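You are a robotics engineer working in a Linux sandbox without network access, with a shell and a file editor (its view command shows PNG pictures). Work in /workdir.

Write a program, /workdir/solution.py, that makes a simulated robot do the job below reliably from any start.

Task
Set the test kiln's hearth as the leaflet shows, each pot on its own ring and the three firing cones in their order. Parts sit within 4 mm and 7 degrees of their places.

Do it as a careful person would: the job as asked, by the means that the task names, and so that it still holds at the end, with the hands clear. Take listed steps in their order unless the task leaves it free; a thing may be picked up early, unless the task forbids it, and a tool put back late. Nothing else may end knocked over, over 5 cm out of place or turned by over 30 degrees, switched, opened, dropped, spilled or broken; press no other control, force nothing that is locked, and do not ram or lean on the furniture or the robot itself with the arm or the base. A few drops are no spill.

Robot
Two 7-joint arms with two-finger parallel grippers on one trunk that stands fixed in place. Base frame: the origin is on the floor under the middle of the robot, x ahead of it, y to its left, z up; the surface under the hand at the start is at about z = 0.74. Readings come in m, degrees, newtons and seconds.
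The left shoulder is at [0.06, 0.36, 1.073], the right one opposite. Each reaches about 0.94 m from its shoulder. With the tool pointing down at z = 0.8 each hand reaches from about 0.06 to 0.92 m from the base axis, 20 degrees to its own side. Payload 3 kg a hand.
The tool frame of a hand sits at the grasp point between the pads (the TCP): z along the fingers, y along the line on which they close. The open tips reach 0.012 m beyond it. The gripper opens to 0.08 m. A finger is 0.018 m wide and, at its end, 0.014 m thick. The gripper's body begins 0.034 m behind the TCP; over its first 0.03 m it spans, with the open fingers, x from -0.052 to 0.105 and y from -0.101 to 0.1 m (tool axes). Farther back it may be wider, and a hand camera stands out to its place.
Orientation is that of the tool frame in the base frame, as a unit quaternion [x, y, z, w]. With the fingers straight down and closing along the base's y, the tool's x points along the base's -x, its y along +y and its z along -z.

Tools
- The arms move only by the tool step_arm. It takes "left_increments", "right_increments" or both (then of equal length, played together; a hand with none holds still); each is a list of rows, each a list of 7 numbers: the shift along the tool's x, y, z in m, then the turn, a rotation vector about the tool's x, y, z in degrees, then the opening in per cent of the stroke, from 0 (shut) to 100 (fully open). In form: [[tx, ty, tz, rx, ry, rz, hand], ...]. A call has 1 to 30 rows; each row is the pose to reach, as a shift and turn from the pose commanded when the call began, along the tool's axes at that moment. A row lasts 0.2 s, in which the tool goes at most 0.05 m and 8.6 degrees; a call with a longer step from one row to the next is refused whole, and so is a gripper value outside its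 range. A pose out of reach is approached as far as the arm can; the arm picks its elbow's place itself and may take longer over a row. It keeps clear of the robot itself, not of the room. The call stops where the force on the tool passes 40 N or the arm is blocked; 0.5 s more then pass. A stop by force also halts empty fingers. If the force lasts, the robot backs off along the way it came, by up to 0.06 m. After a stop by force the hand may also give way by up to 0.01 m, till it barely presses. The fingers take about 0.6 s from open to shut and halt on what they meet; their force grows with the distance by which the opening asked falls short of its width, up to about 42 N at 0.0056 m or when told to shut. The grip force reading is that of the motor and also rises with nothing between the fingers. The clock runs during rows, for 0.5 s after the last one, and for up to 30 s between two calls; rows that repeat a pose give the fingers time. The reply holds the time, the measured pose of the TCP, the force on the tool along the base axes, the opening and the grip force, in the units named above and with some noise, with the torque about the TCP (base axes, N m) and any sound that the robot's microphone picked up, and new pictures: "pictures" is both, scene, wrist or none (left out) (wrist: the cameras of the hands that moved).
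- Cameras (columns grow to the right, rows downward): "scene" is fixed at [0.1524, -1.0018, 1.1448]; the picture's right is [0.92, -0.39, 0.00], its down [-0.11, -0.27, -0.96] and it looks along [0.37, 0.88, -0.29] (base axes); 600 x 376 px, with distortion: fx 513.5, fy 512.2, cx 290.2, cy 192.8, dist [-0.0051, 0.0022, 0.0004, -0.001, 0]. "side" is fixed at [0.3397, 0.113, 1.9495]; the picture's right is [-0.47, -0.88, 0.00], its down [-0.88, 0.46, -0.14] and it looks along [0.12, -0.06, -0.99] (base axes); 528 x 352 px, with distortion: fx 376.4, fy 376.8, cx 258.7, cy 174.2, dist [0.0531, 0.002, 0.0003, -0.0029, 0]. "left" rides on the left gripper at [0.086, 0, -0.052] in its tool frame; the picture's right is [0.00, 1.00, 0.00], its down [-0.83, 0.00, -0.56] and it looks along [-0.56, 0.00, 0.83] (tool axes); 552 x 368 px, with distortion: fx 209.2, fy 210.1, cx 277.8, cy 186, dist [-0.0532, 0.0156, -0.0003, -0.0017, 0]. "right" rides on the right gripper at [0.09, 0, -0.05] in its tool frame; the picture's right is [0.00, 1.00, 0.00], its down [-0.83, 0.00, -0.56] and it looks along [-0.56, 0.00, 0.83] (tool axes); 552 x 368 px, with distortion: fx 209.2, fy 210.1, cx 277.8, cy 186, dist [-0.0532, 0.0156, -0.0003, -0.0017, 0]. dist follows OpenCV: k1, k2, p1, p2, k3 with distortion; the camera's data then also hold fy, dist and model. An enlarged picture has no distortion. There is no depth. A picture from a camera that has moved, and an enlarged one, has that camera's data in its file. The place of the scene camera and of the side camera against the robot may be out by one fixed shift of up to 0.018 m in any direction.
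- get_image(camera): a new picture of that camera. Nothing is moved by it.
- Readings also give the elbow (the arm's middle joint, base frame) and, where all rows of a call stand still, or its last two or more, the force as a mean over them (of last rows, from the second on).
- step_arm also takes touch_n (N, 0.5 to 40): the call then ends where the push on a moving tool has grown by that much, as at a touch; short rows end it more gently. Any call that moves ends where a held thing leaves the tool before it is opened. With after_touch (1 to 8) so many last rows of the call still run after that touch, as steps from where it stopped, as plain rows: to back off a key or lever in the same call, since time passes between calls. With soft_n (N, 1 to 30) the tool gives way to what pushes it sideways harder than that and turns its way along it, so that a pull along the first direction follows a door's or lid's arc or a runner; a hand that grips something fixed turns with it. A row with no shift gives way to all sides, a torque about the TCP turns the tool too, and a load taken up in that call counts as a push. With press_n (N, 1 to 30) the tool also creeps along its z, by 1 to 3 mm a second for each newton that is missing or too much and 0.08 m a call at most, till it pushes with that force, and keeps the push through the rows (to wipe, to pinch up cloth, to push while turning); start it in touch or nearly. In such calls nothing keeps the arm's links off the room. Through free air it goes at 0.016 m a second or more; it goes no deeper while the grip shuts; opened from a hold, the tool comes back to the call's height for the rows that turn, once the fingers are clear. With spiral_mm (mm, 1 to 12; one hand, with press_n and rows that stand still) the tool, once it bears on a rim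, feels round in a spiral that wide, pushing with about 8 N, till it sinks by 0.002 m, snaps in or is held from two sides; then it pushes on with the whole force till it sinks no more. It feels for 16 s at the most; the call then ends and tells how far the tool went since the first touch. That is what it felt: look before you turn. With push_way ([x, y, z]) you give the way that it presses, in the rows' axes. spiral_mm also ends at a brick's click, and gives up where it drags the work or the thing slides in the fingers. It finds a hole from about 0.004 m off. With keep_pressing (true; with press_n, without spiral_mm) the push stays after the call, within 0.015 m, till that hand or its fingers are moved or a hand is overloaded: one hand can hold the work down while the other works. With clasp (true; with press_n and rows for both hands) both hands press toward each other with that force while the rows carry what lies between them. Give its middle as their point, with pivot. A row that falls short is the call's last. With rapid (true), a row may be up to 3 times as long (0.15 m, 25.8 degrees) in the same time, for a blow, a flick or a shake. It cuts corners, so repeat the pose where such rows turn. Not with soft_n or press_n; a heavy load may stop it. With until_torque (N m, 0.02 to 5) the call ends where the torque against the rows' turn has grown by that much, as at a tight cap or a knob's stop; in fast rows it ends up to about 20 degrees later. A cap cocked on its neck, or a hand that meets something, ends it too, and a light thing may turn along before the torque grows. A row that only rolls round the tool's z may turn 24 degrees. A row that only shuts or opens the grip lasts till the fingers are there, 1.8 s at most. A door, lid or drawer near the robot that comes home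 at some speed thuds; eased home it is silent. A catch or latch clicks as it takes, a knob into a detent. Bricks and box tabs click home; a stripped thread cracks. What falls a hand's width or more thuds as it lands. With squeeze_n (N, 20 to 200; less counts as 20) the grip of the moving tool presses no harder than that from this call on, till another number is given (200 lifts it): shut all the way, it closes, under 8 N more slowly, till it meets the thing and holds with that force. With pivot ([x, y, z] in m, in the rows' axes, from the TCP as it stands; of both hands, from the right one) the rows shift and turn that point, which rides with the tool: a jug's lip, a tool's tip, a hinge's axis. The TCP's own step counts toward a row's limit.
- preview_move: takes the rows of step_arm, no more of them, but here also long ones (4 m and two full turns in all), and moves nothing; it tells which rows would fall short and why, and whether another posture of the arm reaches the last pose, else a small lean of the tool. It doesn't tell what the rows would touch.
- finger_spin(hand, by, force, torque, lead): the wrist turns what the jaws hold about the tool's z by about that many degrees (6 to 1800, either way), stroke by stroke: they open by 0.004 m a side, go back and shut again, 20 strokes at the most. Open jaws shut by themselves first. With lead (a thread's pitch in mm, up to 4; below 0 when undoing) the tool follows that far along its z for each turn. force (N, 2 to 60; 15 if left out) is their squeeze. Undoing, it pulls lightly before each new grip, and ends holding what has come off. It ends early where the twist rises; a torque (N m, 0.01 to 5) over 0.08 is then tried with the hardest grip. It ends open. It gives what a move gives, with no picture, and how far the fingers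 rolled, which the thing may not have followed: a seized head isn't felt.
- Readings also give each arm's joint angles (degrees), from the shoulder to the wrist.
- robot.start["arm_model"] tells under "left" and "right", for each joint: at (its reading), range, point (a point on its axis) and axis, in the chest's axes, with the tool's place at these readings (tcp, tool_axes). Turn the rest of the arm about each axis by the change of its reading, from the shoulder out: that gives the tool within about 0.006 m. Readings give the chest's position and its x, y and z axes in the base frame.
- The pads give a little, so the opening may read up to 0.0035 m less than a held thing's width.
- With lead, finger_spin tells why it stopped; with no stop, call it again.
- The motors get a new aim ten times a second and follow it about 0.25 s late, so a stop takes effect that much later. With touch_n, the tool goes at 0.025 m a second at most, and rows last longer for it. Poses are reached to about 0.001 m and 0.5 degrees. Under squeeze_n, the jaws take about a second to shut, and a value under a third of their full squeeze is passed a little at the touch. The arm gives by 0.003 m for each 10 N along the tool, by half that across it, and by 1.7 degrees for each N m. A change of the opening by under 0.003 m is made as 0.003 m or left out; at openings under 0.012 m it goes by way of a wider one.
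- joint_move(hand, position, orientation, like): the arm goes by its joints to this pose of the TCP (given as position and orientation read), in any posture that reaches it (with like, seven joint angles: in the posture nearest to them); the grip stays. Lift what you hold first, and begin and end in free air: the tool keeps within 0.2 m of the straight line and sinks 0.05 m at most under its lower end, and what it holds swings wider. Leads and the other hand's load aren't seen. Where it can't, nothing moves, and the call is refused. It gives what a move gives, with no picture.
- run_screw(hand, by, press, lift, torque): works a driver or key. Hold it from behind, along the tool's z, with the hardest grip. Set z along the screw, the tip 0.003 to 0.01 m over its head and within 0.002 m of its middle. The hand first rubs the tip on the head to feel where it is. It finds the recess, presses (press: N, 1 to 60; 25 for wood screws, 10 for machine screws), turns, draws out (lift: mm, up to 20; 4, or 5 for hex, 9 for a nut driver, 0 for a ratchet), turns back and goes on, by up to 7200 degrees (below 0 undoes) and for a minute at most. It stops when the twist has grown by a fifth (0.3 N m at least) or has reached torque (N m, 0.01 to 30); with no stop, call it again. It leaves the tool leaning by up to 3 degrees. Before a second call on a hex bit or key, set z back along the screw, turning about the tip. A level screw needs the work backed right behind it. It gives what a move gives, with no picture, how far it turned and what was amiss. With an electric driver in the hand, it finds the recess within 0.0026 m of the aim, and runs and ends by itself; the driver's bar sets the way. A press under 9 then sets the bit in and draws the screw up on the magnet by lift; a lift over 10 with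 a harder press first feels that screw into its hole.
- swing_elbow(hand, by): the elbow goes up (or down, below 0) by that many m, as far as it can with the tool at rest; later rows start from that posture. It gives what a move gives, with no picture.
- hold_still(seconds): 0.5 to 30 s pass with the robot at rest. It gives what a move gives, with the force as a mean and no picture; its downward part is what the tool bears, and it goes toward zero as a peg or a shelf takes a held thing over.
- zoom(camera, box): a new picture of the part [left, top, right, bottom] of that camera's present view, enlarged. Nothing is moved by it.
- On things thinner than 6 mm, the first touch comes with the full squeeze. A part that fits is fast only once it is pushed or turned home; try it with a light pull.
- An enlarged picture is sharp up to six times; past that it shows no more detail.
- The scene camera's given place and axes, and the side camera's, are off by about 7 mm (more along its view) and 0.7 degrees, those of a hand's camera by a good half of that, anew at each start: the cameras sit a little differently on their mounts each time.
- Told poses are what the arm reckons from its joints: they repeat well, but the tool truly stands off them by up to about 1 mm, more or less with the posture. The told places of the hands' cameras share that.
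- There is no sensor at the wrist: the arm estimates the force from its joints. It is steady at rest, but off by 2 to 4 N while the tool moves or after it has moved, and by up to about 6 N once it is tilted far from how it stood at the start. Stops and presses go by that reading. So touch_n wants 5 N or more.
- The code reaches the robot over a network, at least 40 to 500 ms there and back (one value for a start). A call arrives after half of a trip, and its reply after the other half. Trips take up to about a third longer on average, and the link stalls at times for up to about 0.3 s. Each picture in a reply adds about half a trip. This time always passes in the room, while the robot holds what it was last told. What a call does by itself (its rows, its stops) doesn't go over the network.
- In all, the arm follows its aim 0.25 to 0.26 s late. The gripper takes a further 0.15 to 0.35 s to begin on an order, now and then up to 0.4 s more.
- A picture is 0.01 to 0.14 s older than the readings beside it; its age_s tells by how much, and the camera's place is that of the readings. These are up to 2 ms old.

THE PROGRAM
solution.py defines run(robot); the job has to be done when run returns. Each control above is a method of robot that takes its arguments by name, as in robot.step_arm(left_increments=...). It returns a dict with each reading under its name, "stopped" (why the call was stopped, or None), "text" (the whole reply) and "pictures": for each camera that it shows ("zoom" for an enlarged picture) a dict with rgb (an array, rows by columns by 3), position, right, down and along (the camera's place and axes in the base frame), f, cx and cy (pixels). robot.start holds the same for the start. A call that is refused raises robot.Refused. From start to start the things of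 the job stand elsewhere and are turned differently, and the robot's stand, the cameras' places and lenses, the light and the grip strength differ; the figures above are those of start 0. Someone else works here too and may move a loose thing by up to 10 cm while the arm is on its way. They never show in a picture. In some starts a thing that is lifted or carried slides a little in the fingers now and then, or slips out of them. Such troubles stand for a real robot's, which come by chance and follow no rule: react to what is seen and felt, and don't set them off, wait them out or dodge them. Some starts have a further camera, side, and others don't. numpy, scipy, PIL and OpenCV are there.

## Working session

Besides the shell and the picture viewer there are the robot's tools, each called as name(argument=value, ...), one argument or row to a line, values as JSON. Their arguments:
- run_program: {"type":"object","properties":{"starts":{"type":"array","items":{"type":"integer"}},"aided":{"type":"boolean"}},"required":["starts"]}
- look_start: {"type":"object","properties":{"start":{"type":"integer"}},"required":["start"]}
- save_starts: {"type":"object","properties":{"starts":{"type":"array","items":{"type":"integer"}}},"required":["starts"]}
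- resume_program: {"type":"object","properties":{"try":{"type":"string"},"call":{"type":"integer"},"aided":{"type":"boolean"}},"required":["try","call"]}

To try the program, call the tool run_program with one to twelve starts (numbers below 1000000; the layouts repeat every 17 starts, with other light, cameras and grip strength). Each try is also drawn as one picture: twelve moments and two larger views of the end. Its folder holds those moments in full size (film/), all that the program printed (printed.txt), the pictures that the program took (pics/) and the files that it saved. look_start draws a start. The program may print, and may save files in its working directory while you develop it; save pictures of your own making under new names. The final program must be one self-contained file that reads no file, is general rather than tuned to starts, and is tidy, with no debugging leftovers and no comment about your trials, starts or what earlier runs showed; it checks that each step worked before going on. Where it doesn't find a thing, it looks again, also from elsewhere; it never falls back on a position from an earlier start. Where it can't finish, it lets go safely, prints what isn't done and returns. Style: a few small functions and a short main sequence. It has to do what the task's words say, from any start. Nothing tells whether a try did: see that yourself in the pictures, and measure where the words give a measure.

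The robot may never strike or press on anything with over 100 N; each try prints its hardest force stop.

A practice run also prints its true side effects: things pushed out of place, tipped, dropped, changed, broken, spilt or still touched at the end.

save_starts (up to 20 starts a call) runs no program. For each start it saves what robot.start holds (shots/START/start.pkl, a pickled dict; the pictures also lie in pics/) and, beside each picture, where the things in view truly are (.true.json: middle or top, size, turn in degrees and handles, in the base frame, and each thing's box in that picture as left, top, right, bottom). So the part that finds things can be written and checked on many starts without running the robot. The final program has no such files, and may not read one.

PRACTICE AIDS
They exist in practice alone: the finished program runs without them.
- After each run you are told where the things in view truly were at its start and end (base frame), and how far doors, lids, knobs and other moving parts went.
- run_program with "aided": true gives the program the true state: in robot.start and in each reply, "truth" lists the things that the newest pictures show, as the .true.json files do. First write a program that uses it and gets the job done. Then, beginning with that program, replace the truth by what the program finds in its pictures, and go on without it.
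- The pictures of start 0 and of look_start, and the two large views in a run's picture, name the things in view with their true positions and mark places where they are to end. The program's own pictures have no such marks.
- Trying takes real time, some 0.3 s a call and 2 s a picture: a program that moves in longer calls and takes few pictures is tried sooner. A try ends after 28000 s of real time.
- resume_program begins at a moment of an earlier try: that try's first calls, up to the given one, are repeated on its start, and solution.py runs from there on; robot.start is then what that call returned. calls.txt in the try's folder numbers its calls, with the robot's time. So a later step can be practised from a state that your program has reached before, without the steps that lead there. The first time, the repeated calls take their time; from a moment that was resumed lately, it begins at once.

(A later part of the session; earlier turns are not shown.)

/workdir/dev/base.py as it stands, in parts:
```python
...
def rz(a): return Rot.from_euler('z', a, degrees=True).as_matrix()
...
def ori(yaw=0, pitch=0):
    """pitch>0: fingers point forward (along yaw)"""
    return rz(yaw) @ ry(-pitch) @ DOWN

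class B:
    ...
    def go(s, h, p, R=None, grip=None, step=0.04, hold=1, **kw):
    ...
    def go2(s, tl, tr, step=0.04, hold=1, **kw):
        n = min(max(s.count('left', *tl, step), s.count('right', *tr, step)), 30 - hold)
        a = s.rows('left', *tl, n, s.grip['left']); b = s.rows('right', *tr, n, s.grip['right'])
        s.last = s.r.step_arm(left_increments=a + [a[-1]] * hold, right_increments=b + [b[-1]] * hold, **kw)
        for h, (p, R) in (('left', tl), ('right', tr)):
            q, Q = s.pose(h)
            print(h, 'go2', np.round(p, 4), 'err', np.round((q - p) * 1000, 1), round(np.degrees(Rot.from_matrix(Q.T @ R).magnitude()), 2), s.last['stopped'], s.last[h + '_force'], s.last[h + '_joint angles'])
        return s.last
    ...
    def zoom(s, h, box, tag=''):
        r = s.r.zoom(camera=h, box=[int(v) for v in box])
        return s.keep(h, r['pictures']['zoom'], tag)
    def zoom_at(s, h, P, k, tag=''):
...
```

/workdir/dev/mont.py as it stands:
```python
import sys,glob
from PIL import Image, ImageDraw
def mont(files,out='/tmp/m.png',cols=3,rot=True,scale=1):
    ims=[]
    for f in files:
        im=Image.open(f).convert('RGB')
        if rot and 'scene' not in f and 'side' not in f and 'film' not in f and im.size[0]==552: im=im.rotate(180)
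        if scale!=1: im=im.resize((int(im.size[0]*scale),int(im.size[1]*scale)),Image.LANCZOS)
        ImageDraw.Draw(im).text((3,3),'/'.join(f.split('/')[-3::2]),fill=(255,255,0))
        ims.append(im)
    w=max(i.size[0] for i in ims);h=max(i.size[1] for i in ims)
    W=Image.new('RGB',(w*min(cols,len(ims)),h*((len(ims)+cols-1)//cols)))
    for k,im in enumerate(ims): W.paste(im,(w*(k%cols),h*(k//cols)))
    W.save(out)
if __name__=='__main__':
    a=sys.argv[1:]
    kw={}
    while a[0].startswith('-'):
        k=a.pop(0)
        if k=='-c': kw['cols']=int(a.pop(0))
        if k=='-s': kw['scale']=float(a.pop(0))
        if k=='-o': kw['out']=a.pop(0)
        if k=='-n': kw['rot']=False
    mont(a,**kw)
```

View /tmp/m.png

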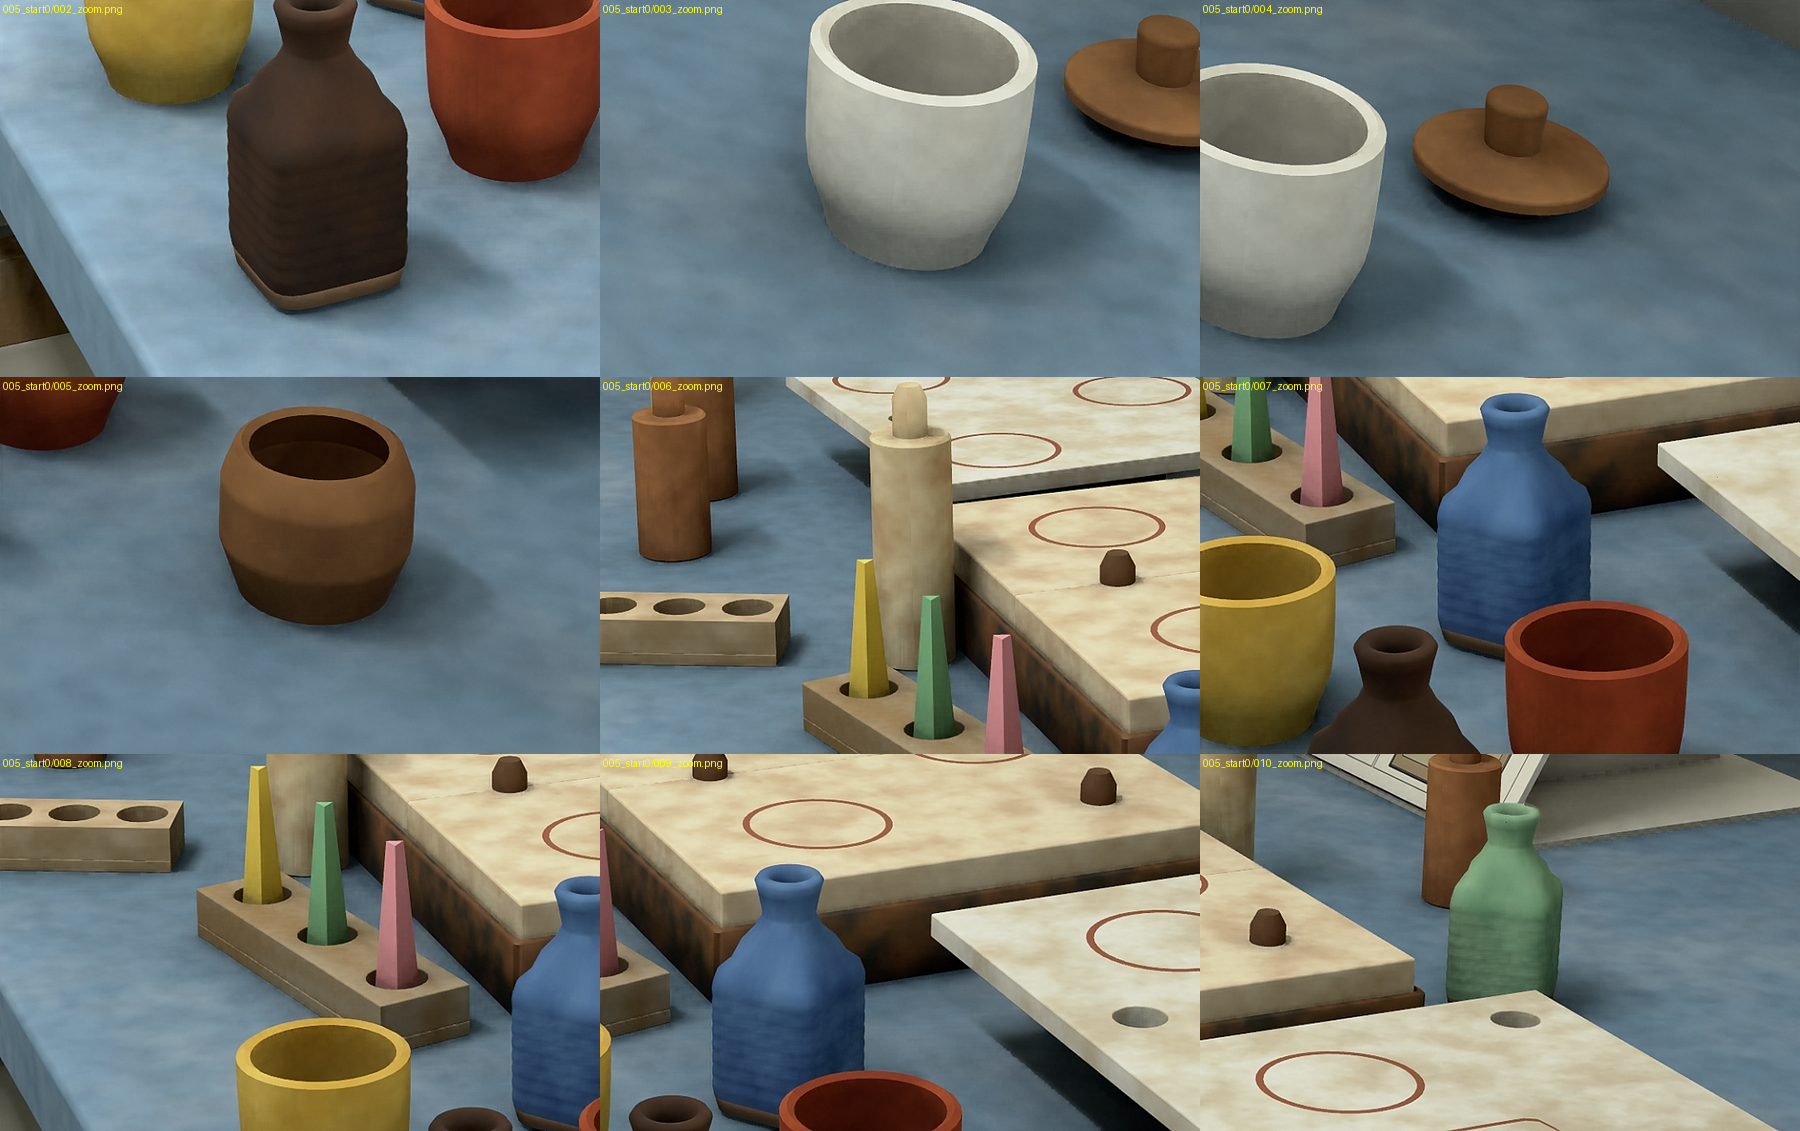

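View /tmp/m2.png

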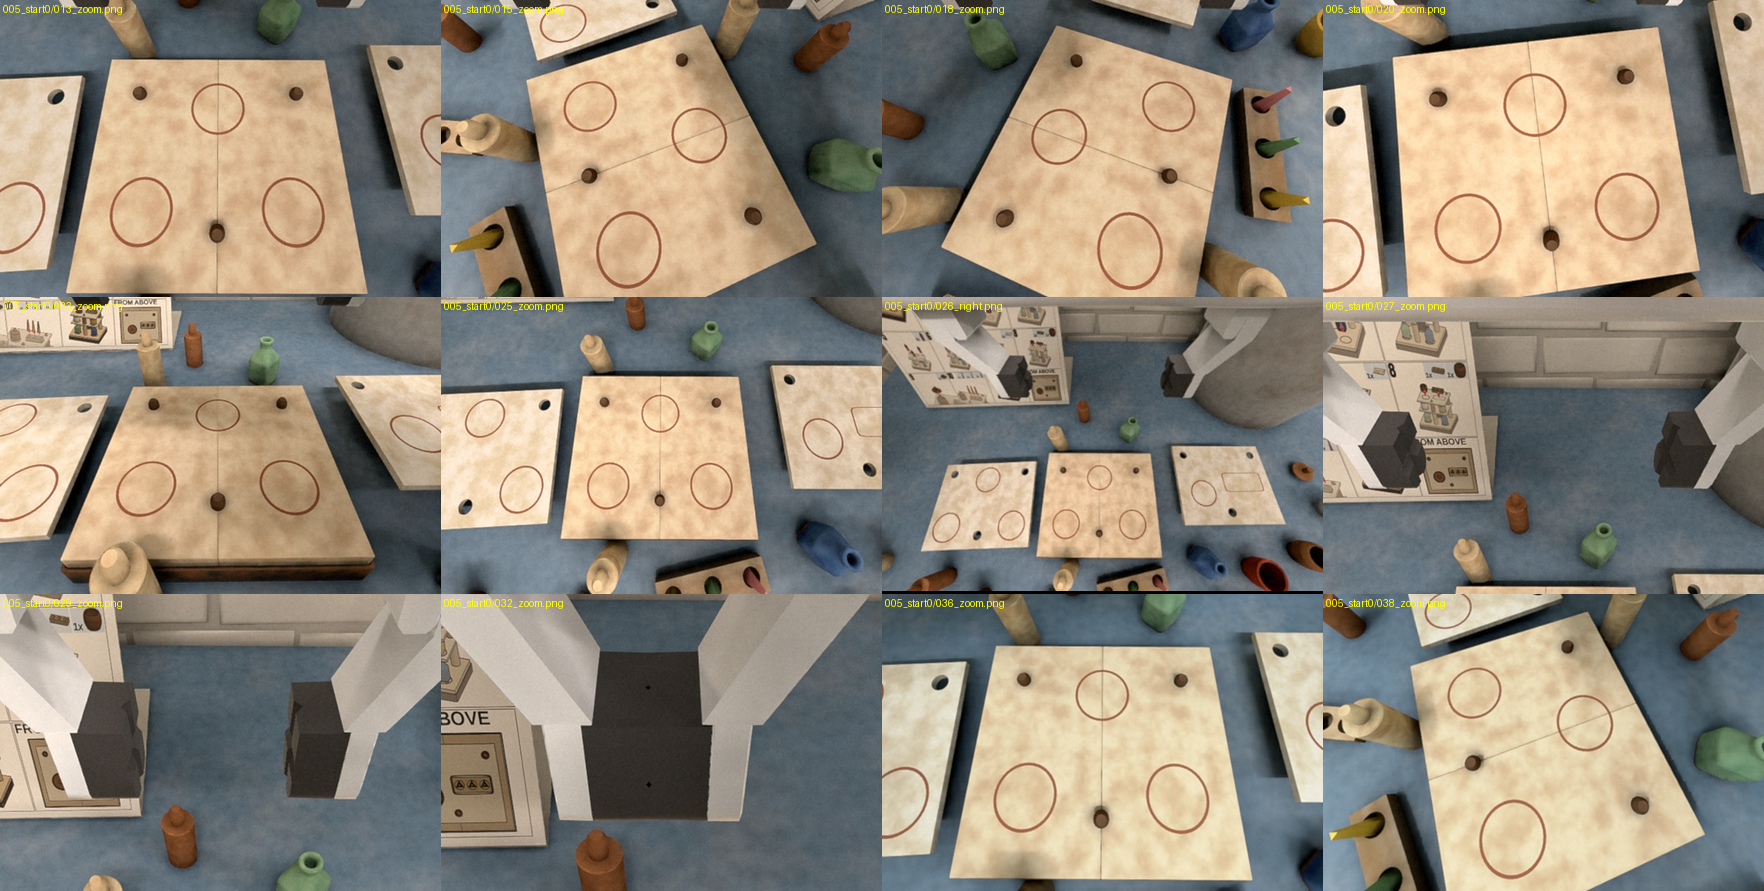

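```bash
cd /workdir; cat > dev/vis0.py <<'E'
import numpy as np, cv2, pickle
from scipy.spatial.transform import Rotation as Rot
from scipy.optimize import least_squares
from scipy.ndimage import map_coordinates, gaussian_filter1d
def camRT(pic, corr=None):
    A = np.array([pic['right'], pic['down'], pic['along']], float).T
    U,_,V=np.linalg.svd(A);A=U@V
    c = np.array(pic['position'], float)
    if corr is not None:
        c = c + A @ corr[:3]; A = A @ Rot.from_rotvec(corr[3:6]).as_matrix()
    return c, A
def proj(pic, P, corr=None):
    c, A = camRT(pic, corr)
    q = (np.asarray(P) - c) @ A
    x,y=q[...,0]/q[...,2],q[...,1]/q[...,2]
    if 'dist' in pic:
        k1,k2,p1,p2,_=pic['dist'];r=x*x+y*y;g=1+k1*r+k2*r*r
        x,y=x*g+2*p1*x*y+p2*(r+2*x*x),y*g+p1*(r+2*y*y)+2*p2*x*y
    return np.stack([pic['cx'] + pic['f'] * x, pic['cy'] + pic.get('fy',pic['f']) * y], -1)
def back(pic, uv, z, corr=None):
    c, A = camRT(pic, corr); uv=np.asarray(uv,float)
    d = np.stack([(uv[...,0]-pic['cx'])/pic['f'], (uv[...,1]-pic['cy'])/pic['f'], np.ones(uv.shape[:-1])], -1) @ A.T
    return c + d * ((z - c[2]) / d[...,2:3])
def top(pic, x0, x1, y0, y1, z, res=0.0005, corr=None):
    X, Y = np.meshgrid(np.arange(x1, x0, -res), np.arange(y1, y0, -res), indexing='ij')
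    uv = proj(pic, np.stack([X, Y, X * 0 + z], -1), corr).astype(np.float32)
    return cv2.remap(pic['rgb'], uv[..., 0], uv[..., 1], cv2.INTER_LINEAR)
E
cat > dev/cal0.py <<'E'
import sys; sys.path.insert(0,'dev')
from vis0 import *
L=pickle.load(open('runs/005_start0/log.pkl','rb'))
V=[l for l in L if l['tag']=='hearth']
ims=[top(v['pic'],0.44,0.74,-0.15,0.15,0.772,0.0007) for v in V]
cv2.imwrite('/tmp/m.png',np.vstack([np.hstack(ims[i:i+4]) for i in (0,4,8)])[...,::-1])
# ring ridge points
obs=[]
for v in V:
    pic=v['pic'];g=cv2.GaussianBlur(pic['rgb'][...,1].astype(np.float32),(0,0),0.8)
    bh=cv2.morphologyEx(g,cv2.MORPH_BLACKHAT,np.ones((9,9)))
    m=(bh>30).astype(np.uint8)
    n,lab,st,cen=cv2.connectedComponentsWithStats(m)
    for k in range(1,n):
        ys,xs=np.nonzero(lab==k)
        if len(xs)<150: continue
        P=back(pic,np.c_[xs,ys],0.772)[:,:2]
        c=(P.max(0)+P.min(0))/2; r=np.linalg.norm(P-c,axis=1)
        if abs(np.median(r)-0.028)<0.006 and np.percentile(abs(r-np.median(r)),80)<0.003 and abs(c[1])<0.1:
            print(v['hand'],c.round(4),np.median(r).round(4))
            obs.append((v,c,np.c_[xs,ys],bh[ys,xs]))
pickle.dump(obs,open('/tmp/obs.pkl','wb'))
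E
python3 dev/cal0.py
```

```text
right [ 0.5324 -0.063 ] 0.0257
right [0.5324 0.0676] 0.0257
right [0.6246 0.0024] 0.0258
right [ 0.5345 -0.0711] 0.0258
right [ 0.6265 -0.0056] 0.0258
right [0.534  0.0598] 0.0259
right [0.5395 0.0722] 0.0257
right [0.6316 0.0072] 0.0258
right [ 0.5398 -0.0585] 0.0259
right [0.5292 0.0698] 0.0261
right [ 0.5295 -0.063 ] 0.0261
right [0.5366 0.0672] 0.0255
right [ 0.5368 -0.0621] 0.0255
right [0.6283 0.0026] 0.0256
right [ 0.5337 -0.0629] 0.0256
right [0.5329 0.0674] 0.0256
right [0.6248 0.0025] 0.0257
left [ 0.5392 -0.0645] 0.0264
left [0.5393 0.0697] 0.0264
left [0.6336 0.0022] 0.0264
left [ 0.5381 -0.0659] 0.0265
left [6.329e-01 6.000e-04] 0.0264
left [0.5387 0.0679] 0.0263
left [0.5406 0.0696] 0.0264
left [0.6348 0.0026] 0.0264
left [ 0.5401 -0.0639] 0.0263
left [0.5363 0.0707] 0.0265
left [ 0.5358 -0.0638] 0.0265
left [0.6308 0.0031] 0.0265
left [ 0.5432 -0.0645] 0.0263
left [0.5438 0.0693] 0.0263
left [0.6376 0.0019] 0.0262
left [0.5388 0.0687] 0.026
left [ 0.5388 -0.0637] 0.0261
left [0.6314 0.0017] 0.026
```

View /tmp/m.png

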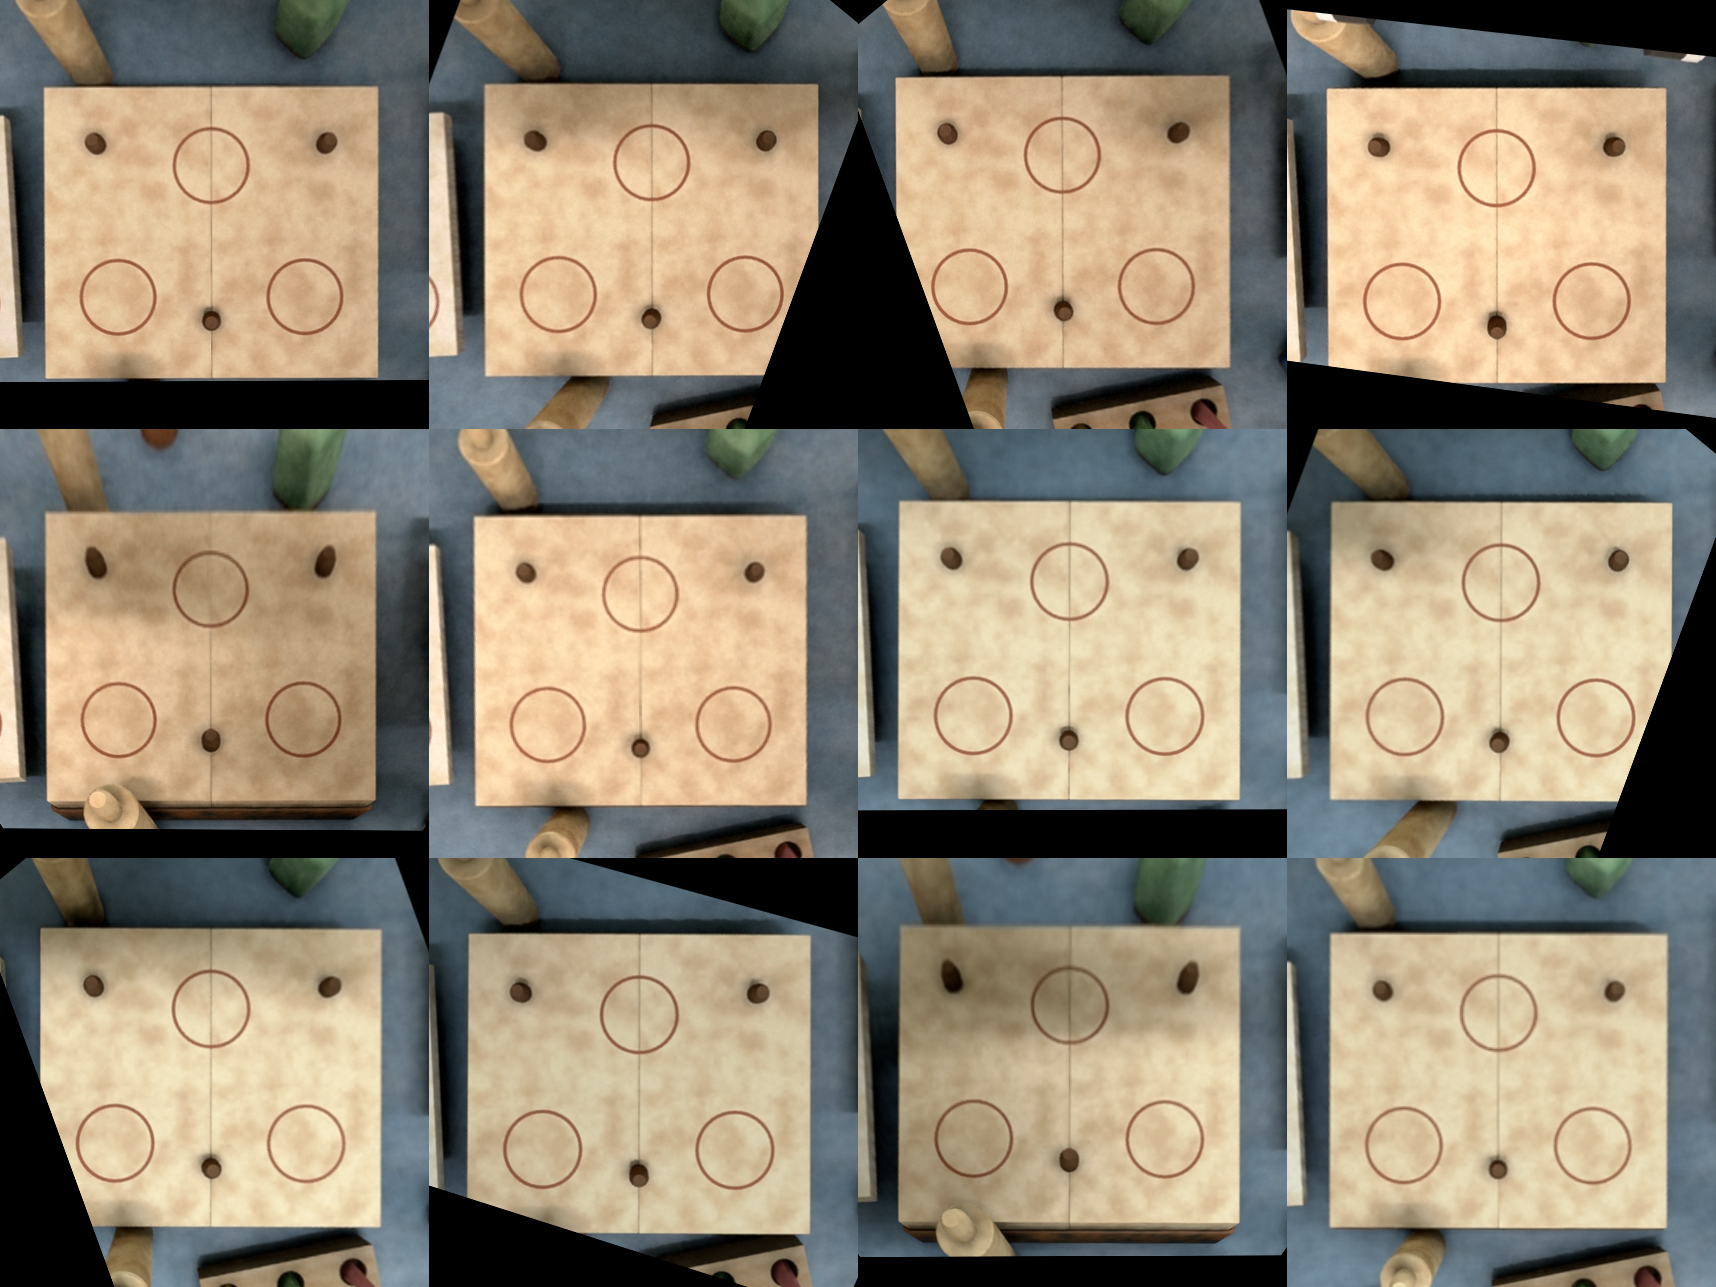

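```bash
cd /workdir; cat > dev/cal1.py <<'E'
import sys; sys.path.insert(0,'dev')
from vis0 import *
np.set_printoptions(suppress=True,precision=2,linewidth=150)
obs=pickle.load(open('/tmp/obs.pkl','rb'))
a=np.linspace(0,2*np.pi,48,endpoint=False)
O=[]
for v,c,uv,w in obs:
    pic=v['pic'];g=cv2.GaussianBlur(pic['rgb'][...,1].astype(np.float32),(0,0),0.6)
    rr=np.arange(0.022,0.030,0.0001)
    P=np.stack([c[0]+np.cos(a)[:,None]*rr,c[1]+np.sin(a)[:,None]*rr,0*a[:,None]*rr+0.772],-1)
    U=proj(pic,P); prof=gaussian_filter1d(map_coordinates(g,[U[...,1],U[...,0]],order=1),4,axis=1)
    k=prof.argmin(1); pts=U[np.arange(len(a)),k]
    idx=0 if c[0]>0.6 else (1 if c[1]>0 else 2)
    O.append((v,idx,pts))
def res(x,hands,per=False):
    out=[]
    for v,idx,pts in O:
        if v['hand'] not in hands: continue
        corr=x[8:14] if v['hand']=='left' else x[14:20]
        P=back(v['pic'],pts,x[6],corr)[:,:2]
        d=P-x[2*idx:2*idx+2]
        if per: print(v['hand'],idx,(d.mean(0)*1000),(np.linalg.norm(d,axis=1).mean()-x[7])*1000)
        out.append((np.linalg.norm(d,axis=1)-x[7])*1000)
    return np.r_[np.concatenate(out),x[8:]*10]
x0=np.r_[0.63,0,0.538,0.067,0.538,-0.064,0.772,0.026,np.zeros(12)]
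for hands in (['left'],['right'],['left','right']):
    s=least_squares(res,x0,args=(hands,),loss='soft_l1',f_scale=0.5,x_scale=0.001);x=s.x
    print(hands,x[:8]*1000,'\n L',x[8:11]*1000,np.degrees(x[11:14]),'R',x[14:17]*1000,np.degrees(x[17:20]),s.fun.std())
res(x,hands,True)
np.save('/tmp/cal_start0.npy',x)
E
python3 dev/cal1.py
```

```text
['left'] [632.35   2.36 540.25  64.9  543.24 -64.08 780.13  25.37] 
 L [-2.62  1.71  1.76] [-0.05  0.74 -1.28] R [0. 0. 0.] [0. 0. 0.] 0.29584810184289645
['right'] [630.39  -0.42 540.78  63.95 540.23 -63.96 780.46  25.16] 
 L [-0.  0.  0.] [-0.  0.  0.] R [-2.92  9.45  1.01] [ 0.34 -0.08  0.4 ] 0.10994428643658163
['left', 'right'] [631.44   0.94 540.77  64.74 541.53 -63.84 780.43  25.28] 
 L [-2.47  2.08  2.01] [ 0.12  0.32 -0.47] R [-3.1   9.95  0.31] [0.26 0.24 0.  ] 0.5671029547619635
right 2 [-0.49 -0.11] -0.07330309490351586
right 1 [-0.21 -0.4 ] 0.005663528326576434
right 0 [-0.36 -0.51] -0.013676860911637778
right 2 [-1.4   0.12] 0.013005778380103389
right 0 [-1.19 -0.27] -0.015293558215074415
right 1 [-1.22 -0.03] 0.0493857176675043
right 1 [ 0.09 -1.54] -0.04001342891745904
right 0 [-0.04 -1.37] 0.032730762351152604
right 2 [-0.06 -1.04] -0.05112311899584457
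right 1 [ 0.06 -0.26] 0.027035127342391746
right 2 [-0.15 -0.11] -0.09271952634892777
right 1 [0.1  0.02] 0.024665548341861604
right 2 [-0.08 -0.  ] -0.003583411943796494
right 0 [ 0.28 -0.07] -0.0012539240931593032
right 2 [0.02 0.15] -0.07728372989054474
right 1 [-0.06  0.03] -0.051015554060510754
right 0 [-0.11 -0.08] -0.06342808893996035
left 2 [ 0.91 -0.28] 0.1305181106053821
left 1 [0.69 0.27] 0.12703291554340412
left 0 [ 1.18 -0.  ] 0.06933329161177768
left 2 [1.   0.08] 0.17151604433844267
left 0 [1.6  0.15] 0.077782807354803
left 1 [1.15 0.24] 0.03174904080598118
left 1 [-0.24  0.62] 0.10515617094247406
left 0 [0.28 0.75] 0.0786162228282733
left 2 [-0.11  0.69] -0.0010994315933869625
left 1 [-0.24  0.77] 0.11833428116434994
left 2 [-0.17  0.67] 0.011669663807081093
left 0 [0.01 0.62] -0.02342039017436126
left 2 [ 0.04 -0.22] 0.01751004799998776
left 1 [-0.17 -0.02] -0.02494947770525016
left 0 [-0.2  -0.13] -0.1662196055730314
left 1 [-0.18  0.15] 0.028560514285916327
left 2 [ 0.22 -0.09] 0.021468287442899525
left 0 [-0.06 -0.07] -0.02911724060540924
```

```bash
cd /workdir; cat > dev/tools.py <<'E'
def cam_over(target, height, yaw, pitch, ahead):
    R = ori(yaw, pitch)
    c = np.array(target) + np.array([0, 0, height]) - rz(yaw) @ np.array([ahead, 0, 0])
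    return c - R @ np.array([0.088, 0, -0.051]), R
def scene_zoom(b, P, k, cam='scene'):
    c = b.r.start['pictures'][cam] if not hasattr(b,'cams') else b.cams[cam]
    q = np.array([c['right'], c['down'], c['along']]) @ (np.array(P) - c['position'])
    u, v = c['cx'] + c['f'] * q[0] / q[2], c['cy'] + c['f'] * q[1] / q[2]
    b.zoom(cam, [u - 300 / k, v - 188 / k, u + 300 / k, v + 188 / k], cam)
park = {'left': ([0.45, 0.45, 1.08], ori(0, 0)), 'right': ([0.45, -0.42, 1.08], ori(0, 0))}
E
cat > dev/e1.py <<'E'
def run(robot):
    b = B(robot)
    b.go2(park['left'], park['right'])
    def views(h, P, tag, specs, k):
        for yaw, pitch, height, ahead in specs:
            b.go(h, *cam_over(P, height, yaw, pitch, ahead), hold=2)
            b.zoom_at(h, P, k, tag)
    views('right', [0.62,-0.265,0.783], 'top', [(0,-10,0.22,0.03),(50,-10,0.22,0.03)], 1.6)
    views('right', [0.43,-0.06,0.76], 'rack', [(0,-15,0.2,0.0),(0,5,0.16,0.1),(70,5,0.16,0.1)], 2.5)
    views('right', [0.385,0.07,0.76], 'holder', [(0,-15,0.2,0.0),(0,5,0.16,0.08),(70,5,0.16,0.1)], 3.5)
    views('right', [0.384,-0.342,0.78], 'bottle', [(0,-15,0.2,0.0)], 3.5)
    views('right', [0.475,-0.197,0.78], 'bottle', [(0,-15,0.2,0.0)], 3.5)
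    views('right', [0.565,-0.507,0.77], 'cup', [(0,-15,0.2,0.0)], 3.5)
    views('right', [0.484,-0.407,0.77], 'jar', [(0,-15,0.2,0.0)], 3.5)
    b.go('right', [0.42,-0.45,0.95], ori(0,0), hold=2); scene_zoom(b,[0.40,-0.45,1.0],1.3)
    b.go('right', [0.42,-0.45,0.95], ori(65,0), hold=2); scene_zoom(b,[0.40,-0.45,1.0],1.3)
    b.go('right', [0.42,-0.45,0.95], ori(-25,0), hold=2); scene_zoom(b,[0.40,-0.45,1.0],1.3)
    b.go('right', *park['right'])
    views('left', [0.577,0.236,0.783], 'mid', [(0,-10,0.22,0.03),(-50,-10,0.22,0.03)], 1.6)
    views('left', [0.464,0.43,0.80], 'prop', [(0,10,0.11,0.12)], 1.7)
    views('left', [0.441,0.294,0.78], 'prop', [(-60,10,0.13,0.12)], 2.2)
E
cat dev/base.py dev/tools.py dev/e1.py > solution.py; sed -i 's/^        print(h, .go/        if s.last["stopped"] or np.linalg.norm(q-p)>0.003: print(h, '"'"'go/' solution.py; sed -i 's/^            print(h, .go2/            if s.last["stopped"] or np.linalg.norm(q-p)>0.003: print(h, '"'"'go2/' solution.py
```

```text
(no output)
```

run_program(
  starts=[0],
  aided=true,
)

```text
start 0: the program ran to its end; ended at 53 s after 40 calls; force stops 0; side effects: none; picture: runs/006_start0/film.png
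truly, at the start (base frame, m): tall kiln prop middle [0.464, 0.43, 0.793], turned 45.0 degrees; tall kiln prop middle [0.464, 0.054, 0.793], turned -160.0 degrees; tall kiln prop middle [0.713, 0.093, 0.793], turned -66.0 degrees; green bud bottle middle [0.749, -0.073, 0.778], turned 137.0 degrees; black bud bottle middle [0.384, -0.342, 0.778], turned 93.0 degrees; blue bud bottle middle [0.475, -0.197, 0.778], turned 37.0 degrees; three-ring kiln shelf middle [0.577, 0.236, 0.779], turned -87.0 degrees; short kiln prop middle [0.799, 0.042, 0.779], turned -106.0 degrees; short kiln prop middle [0.441, 0.294, 0.779], turned 46.0 degrees; short kiln prop middle [0.41, 0.216, 0.779], turned -105.0 degrees; white sake cup middle [0.565, -0.507, 0.763], turned 172.0 degrees; red sake cup middle [0.457, -0.3, 0.763], turned 154.0 degrees; yellow sake cup middle [0.383, -0.22, 0.763], turned 3.0 degrees; top kiln shelf middle [0.62, -0.265, 0.779], turned -90.0 degrees; brown salt jar middle [0.484, -0.407, 0.759], turned 88.0 degrees; salt jar lid middle [0.651, -0.493, 0.753], turned 178.0 degrees
truly, at the end (base frame, m): tall kiln prop middle [0.464, 0.43, 0.793], turned 45.0 degrees; tall kiln prop middle [0.464, 0.054, 0.793], turned -160.0 degrees; tall kiln prop middle [0.713, 0.093, 0.793], turned -66.0 degrees; green bud bottle middle [0.749, -0.073, 0.778], turned 137.0 degrees; black bud bottle middle [0.384, -0.342, 0.778], turned 93.0 degrees; blue bud bottle middle [0.475, -0.197, 0.778], turned 37.0 degrees; three-ring kiln shelf middle [0.577, 0.236, 0.779], turned -87.0 degrees; short kiln prop middle [0.799, 0.042, 0.779], turned -106.0 degrees; short kiln prop middle [0.441, 0.294, 0.779], turned 46.0 degrees; short kiln prop middle [0.41,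 0.216, 0.779], turned -105.0 degrees; white sake cup middle [0.565, -0.507, 0.763], turned 172.0 degrees; red sake cup middle [0.457, -0.3, 0.763], turned 154.0 degrees; yellow sake cup middle [0.383, -0.22, 0.763], turned 3.0 degrees; top kiln shelf middle [0.62, -0.265, 0.779], turned -90.0 degrees; brown salt jar middle [0.484, -0.407, 0.759], turned 88.0 degrees; salt jar lid middle [0.651, -0.493, 0.753], turned 178.0 degrees
```

```bash
cd /workdir; python3 dev/mont.py -c 4 -s 0.8 $(ls runs/006_start0/pics/*.png | grep -v 000_ | head -20)
```

```text
(no output)
```

View /tmp/m.png

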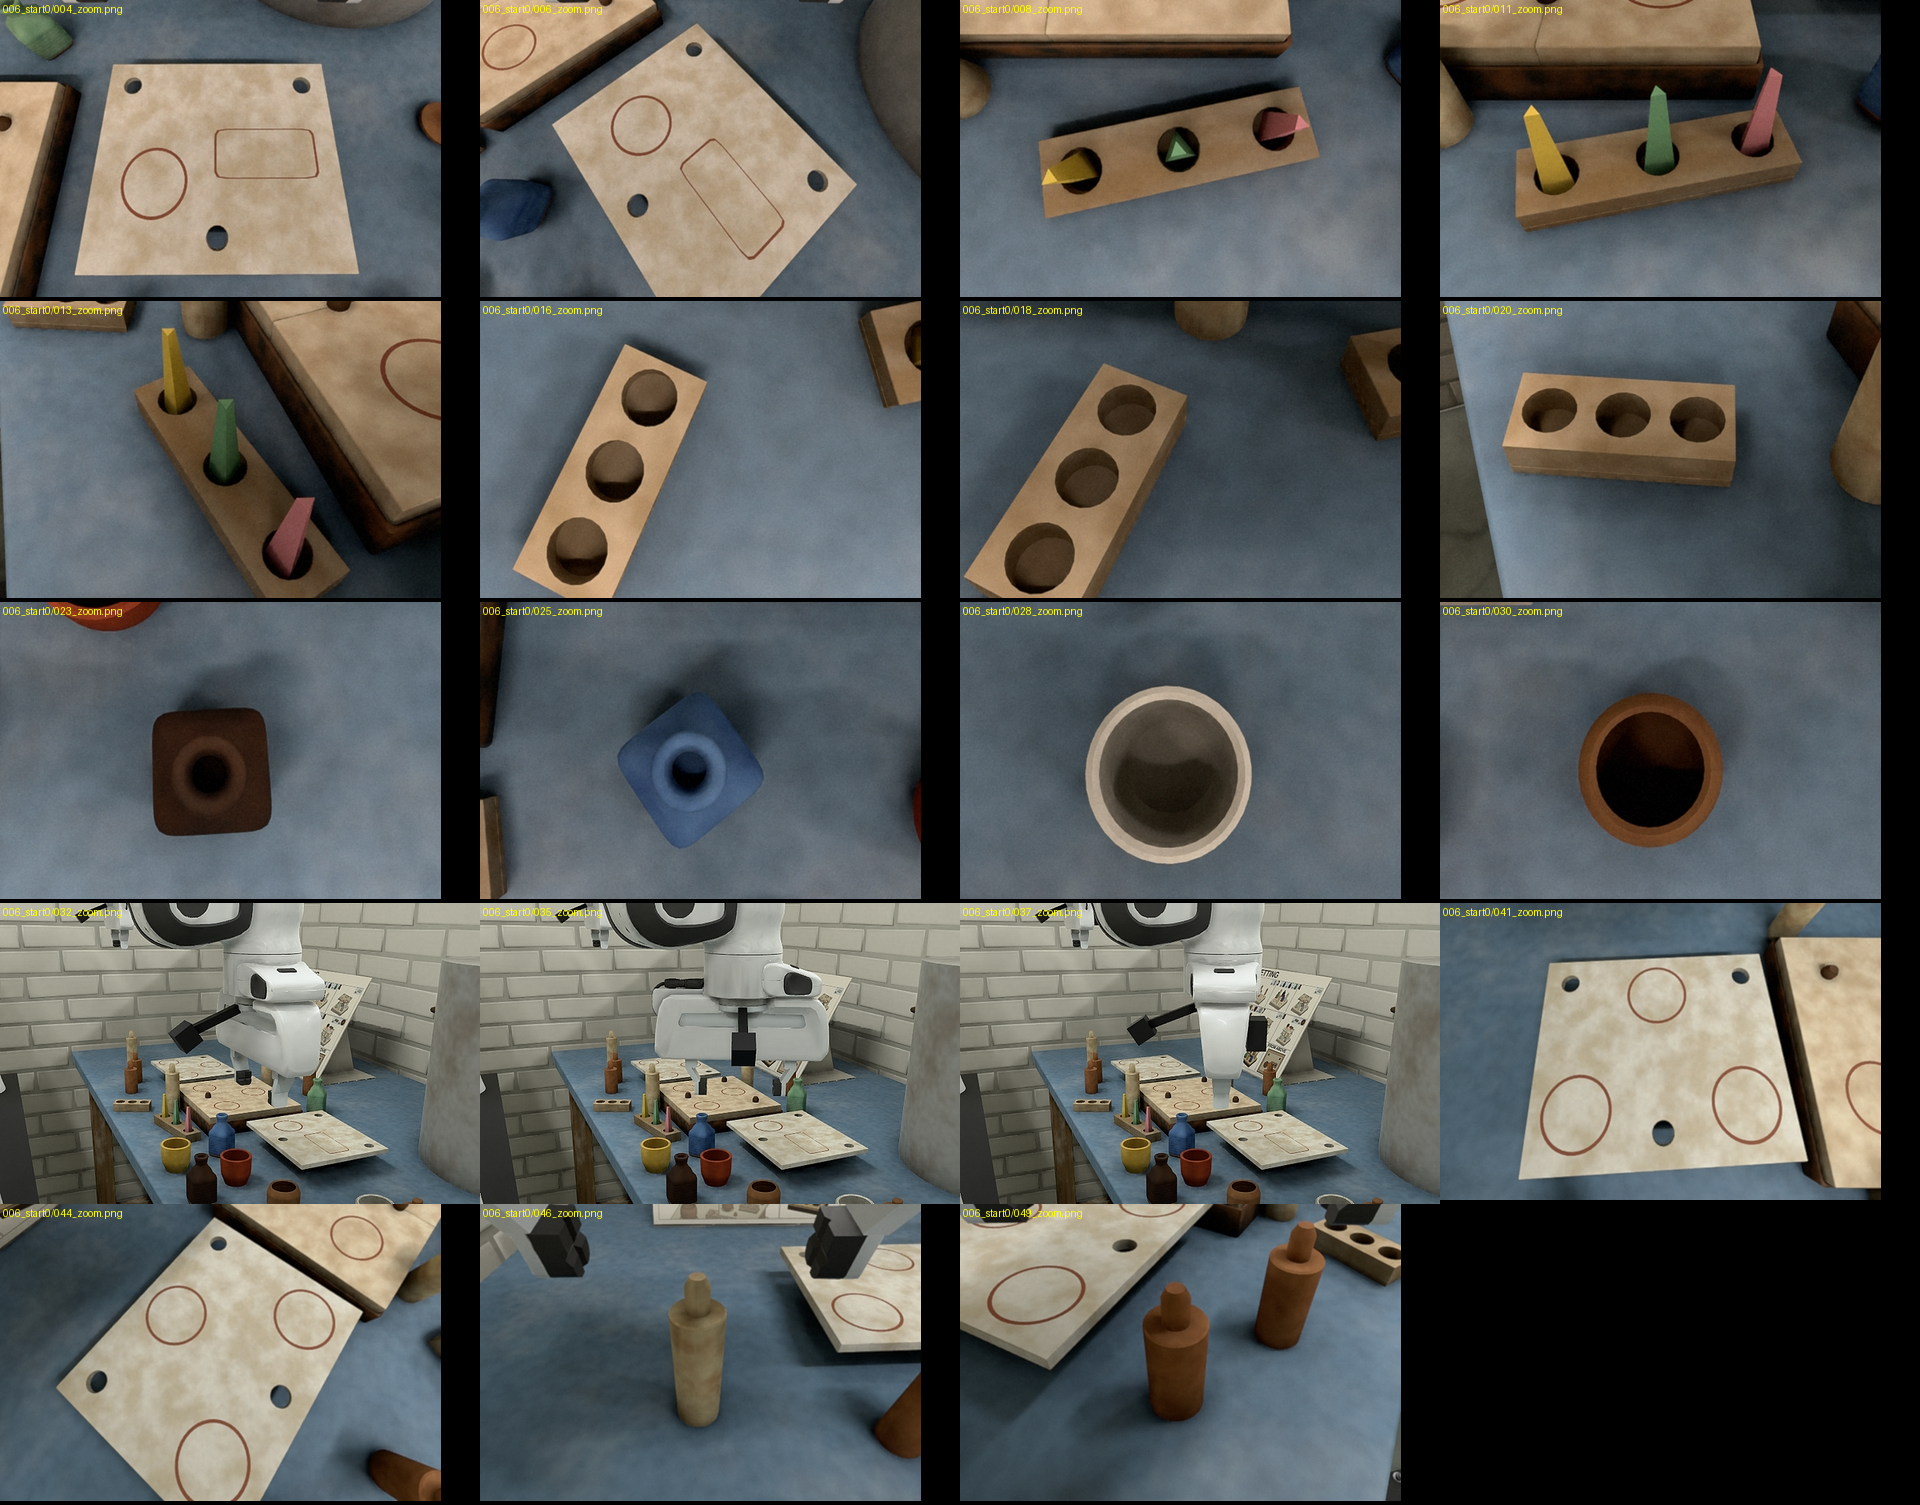

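```bash
cd /workdir; cat > dev/meas.py <<'E'
import sys; sys.path.insert(0,'dev')
from vis0 import *
np.set_printoptions(suppress=True,precision=2,linewidth=150)
CR=np.r_[-0.00292,0.00945,0.001,np.radians([0.34,-0.08,0.4])]
CL=np.r_[-0.00247,0.00208,0.002,np.radians([0.12,0.32,-0.47])]
def cor(v): return CL if v['hand']=='left' else (CR if v['hand']=='right' else None)
def plane(v,o,ex,ey,xr,yr,res,step=0.01):
    X,Y=np.meshgrid(np.arange(xr[0],xr[1],res),np.arange(yr[1],yr[0],-res))
    uv=proj(v['pic'],np.array(o)+X[...,None]*ex+Y[...,None]*ey,cor(v)).astype(np.float32)
    im=cv2.remap(v['pic']['rgb'],uv[...,0],uv[...,1],cv2.INTER_CUBIC)
    im=(255*(im/255.)**0.75).astype(np.uint8)
    ov=im.copy()
    for x in np.arange(np.ceil(xr[0]/step),xr[1]/step)*step:
        u=int(round((x-xr[0])/res));cv2.line(ov,(u,0),(u,9999),(255,255,255),1);cv2.putText(im,'%d'%round(x*1000),(u+1,10),0,0.33,(255,255,0))
    for y in np.arange(np.ceil(yr[0]/step),yr[1]/step)*step:
        u=int(round((yr[1]-y)/res));cv2.line(ov,(0,u),(9999,u),(255,255,255),1);cv2.putText(im,'%d'%round(y*1000),(0,u-1),0,0.33,(255,255,0))
    return cv2.addWeighted(im,0.75,ov,0.25,0)
def save(ims,cols,out='/tmp/m.png'):
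    h=max(i.shape[0] for i in ims);w=max(i.shape[1] for i in ims)
    W=np.zeros((h*((len(ims)+cols-1)//cols),w*cols,3),np.uint8)
    for k,i in enumerate(ims): W[h*(k//cols):h*(k//cols)+i.shape[0],w*(k%cols):w*(k%cols)+i.shape[1]]=i
    cv2.imwrite(out,W[...,::-1])
def edgefit(views,model,x0,rng=0.0015,dark=False,iters=4):
    """model(x)->points,normals (3D)"""
    x=np.array(x0,float)
    for it in range(iters):
        T=[]
        P,N=model(x)
        for v in views:
            pic=v['pic'];g=cv2.GaussianBlur(pic['rgb'].astype(np.float32),(0,0),0.7)
            s=np.linspace(-rng,rng,41)
            U=proj(pic,P[:,None]+s[:,None]*N[:,None],cor(v))
            pr=np.stack([map_coordinates(g[...,c],[U[...,1],U[...,0]],order=1) for c in range(3)],-1)
            sc=-gaussian_filter1d(pr[...,1],5,axis=1) if dark else np.linalg.norm(gaussian_filter1d(pr,2,axis=1,order=1),axis=2)
            k=sc.argmax(1);n=U[:,-1]-U[:,0];
            ok=(k>0)&(k<40)&(U[:,20,0]>3)&(U[:,20,0]<548)&(U[:,20,1]>3)&(U[:,20,1]<368)
            T.append((U[np.arange(len(P)),k],n/np.linalg.norm(n,axis=1)[:,None],ok))
        f=lambda x:np.concatenate([(((proj(v['pic'],model(x)[0],cor(v))-t)*n).sum(1))[ok] for v,(t,n,ok) in zip(views,T)])
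        r=least_squares(f,x,loss='cauchy',f_scale=0.6,x_scale=0.001);x=r.x
    return x,np.median(abs(r.fun))
def circ(c,r,z,n=40):
    a=np.linspace(0,2*np.pi,n,endpoint=False);N=np.c_[np.cos(a),np.sin(a),0*a]
    return np.r_[c[0],c[1],z]+r*N,N
def rect(c,yaw,hx,hy,z,n=20,fr=0.85):
    t=np.linspace(-fr,fr,n);o=np.ones(n)
    P=np.r_[np.c_[hx*o,hy*t],np.c_[-hx*o,hy*t],np.c_[hx*t,hy*o],np.c_[hx*t,-hy*o]]
    N=np.r_[np.c_[o,0*o],np.c_[-o,0*o],np.c_[0*o,o],np.c_[0*o,-o]]
    R=np.array([[np.cos(yaw),-np.sin(yaw)],[np.sin(yaw),np.cos(yaw)]])
    return np.c_[P@R.T+c,np.full(4*n,z)],np.c_[N@R.T,np.zeros(4*n)]
def loc(p,c,yaw):
    R=np.array([[np.cos(yaw),-np.sin(yaw)],[np.sin(yaw),np.cos(yaw)]]);return (np.array(p[:2])-c)@R*1000
if __name__=='__main__':
    L=pickle.load(open('runs/006_start0/log.pkl','rb'));L5=pickle.load(open('runs/005_start0/log.pkl','rb'))
    G=lambda t,L=L:[l for l in L if l['tag']==t]
    V=G('top')[:1]
    x,e=edgefit(V,lambda x:rect(x[:2],x[2],x[3],x[4],0.783),[0.62,-0.265,0,0.082,0.1],0.003);print('top',x*1000,e);c,yaw=x[:2],x[2]
    for p in [(0.062,0.08),(0.062,-0.08),(-0.062,0)]:
        h,e=edgefit(V,lambda x:circ(x[:2],x[2],0.783),[*(c+p),0.007],0.003);print(' hole',loc(h,c,yaw),h[2]*1000,e)
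    h,e=edgefit(V,lambda x:circ(x[:2],x[2],0.783),[*(c+(-0.024,0.05)),0.027],0.004,True);print(' ring',loc(h,c,yaw),h[2]*1000,e)
    h,e=edgefit(V,lambda x:rect(x[:2],x[2],x[3],x[4],0.783,fr=0.7),[*(c+(0.0,-0.04)),0,0.02,0.042],0.004,True);print(' rect',loc(h,c,yaw),np.degrees(h[2]-yaw),h[3:]*1000,e)
    V=G('mid')[:1]
    x,e=edgefit(V,lambda x:rect(x[:2],x[2],x[3],x[4],0.783),[0.577,0.236,0.05,0.082,0.1],0.003);print('mid',x*1000,e);c,yaw=x[:2],x[2]
    R=np.array([[np.cos(yaw),-np.sin(yaw)],[np.sin(yaw),np.cos(yaw)]])
    for p in [(0.062,0.08),(0.062,-0.08),(-0.062,0)]:
        h,e=edgefit(V,lambda x:circ(x[:2],x[2],0.783),[*(c+R@p),0.007],0.003);print(' hole',loc(h,c,yaw),h[2]*1000,e)
    for p in [(0.046,0),(-0.045,0.064),(-0.045,-0.064)]:
        h,e=edgefit(V,lambda x:circ(x[:2],x[2],0.783),[*(c+R@p),0.026],0.004,True);print(' ring',loc(h,c,yaw),h[2]*1000,e)
    V=[G('hearth',L5)[i] for i in (0,5)]
    x,e=edgefit(V,lambda x:rect(x[:2],x[2],x[3],x[4],0.7805),[0.585,0,0,0.1,0.115],0.003);print('hearth',x*1000,e);c,yaw=x[:2],x[2]
    for p in [(0.046,0),(-0.045,0.064),(-0.045,-0.064)]:
        h,e=edgefit(V,lambda x:circ(x[:2],x[2],0.7805),[*(c+p),0.0255],0.004,True);print(' ring',loc(h,c,yaw),h[2]*1000,e)
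    ims=[plane(V[0],[*c,0.7805],np.array([0,-1,0]),np.array([1,0,0]),(-.12,.12),(-.11,.11),0.0004)]
    for v in G('rack')[:2]: ims.append(plane(v,[0.43,-0.06,0.756],np.array([0,-1,0]),np.array([1,0,0]),(-.075,.075),(-.06,.06),0.00025))
    for v in G('holder'): ims.append(plane(v,[0.385,0.07,0.756],np.array([0,-1,0]),np.array([1,0,0]),(-.05,.05),(-.05,.05),0.0002))
    save(ims,3)
E
python3 dev/meas.py
```

```text
top [ 620.61 -265.25   -3.51   81.88   99.89] 0.020386220555944898
 hole [59.99 77.94] 8.059590085140472 0.08959149166611592
 hole [ 59.7  -78.16] 8.018758534526402 0.023956833585074146
 hole [-60.11  -0.08] 8.039068328400347 0.017104701567176153
 ring [-22.    49.96] 25.26687656970239 0.0
 rect [ -0.07 -40.1 ] 0.010951245942952895 [19.45 41.43] 0.012515295872182829
mid [578.13 236.64  60.15  82.45 100.81] 0.03720920638683306
 hole [60.42 78.58] 8.024690044490209 0.10037124214861533
 hole [ 60.27 -78.46] 8.00564955048577 0.14749018533090258
 hole [-60.47   0.01] 8.122725349925613 0.012594486601738734
 ring [46.42  0.09] 25.347429548330634 0.0
 ring [-44.27  64.76] 25.458369152772196 0.0
 ring [-44.17 -64.51] 25.397547233312192 0.0
hearth [584.29  -0.26  -4.99  99.57 114.1 ] 0.16340769497209484
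 ring [45.96 -0.  ] 25.164565305276113 0.019129200759565694
 ring [-43.96  63.92] 25.169640651502053 0.011745132372227286
 ring [-43.79 -63.99] 25.14642803927722 0.011994154619732161
```

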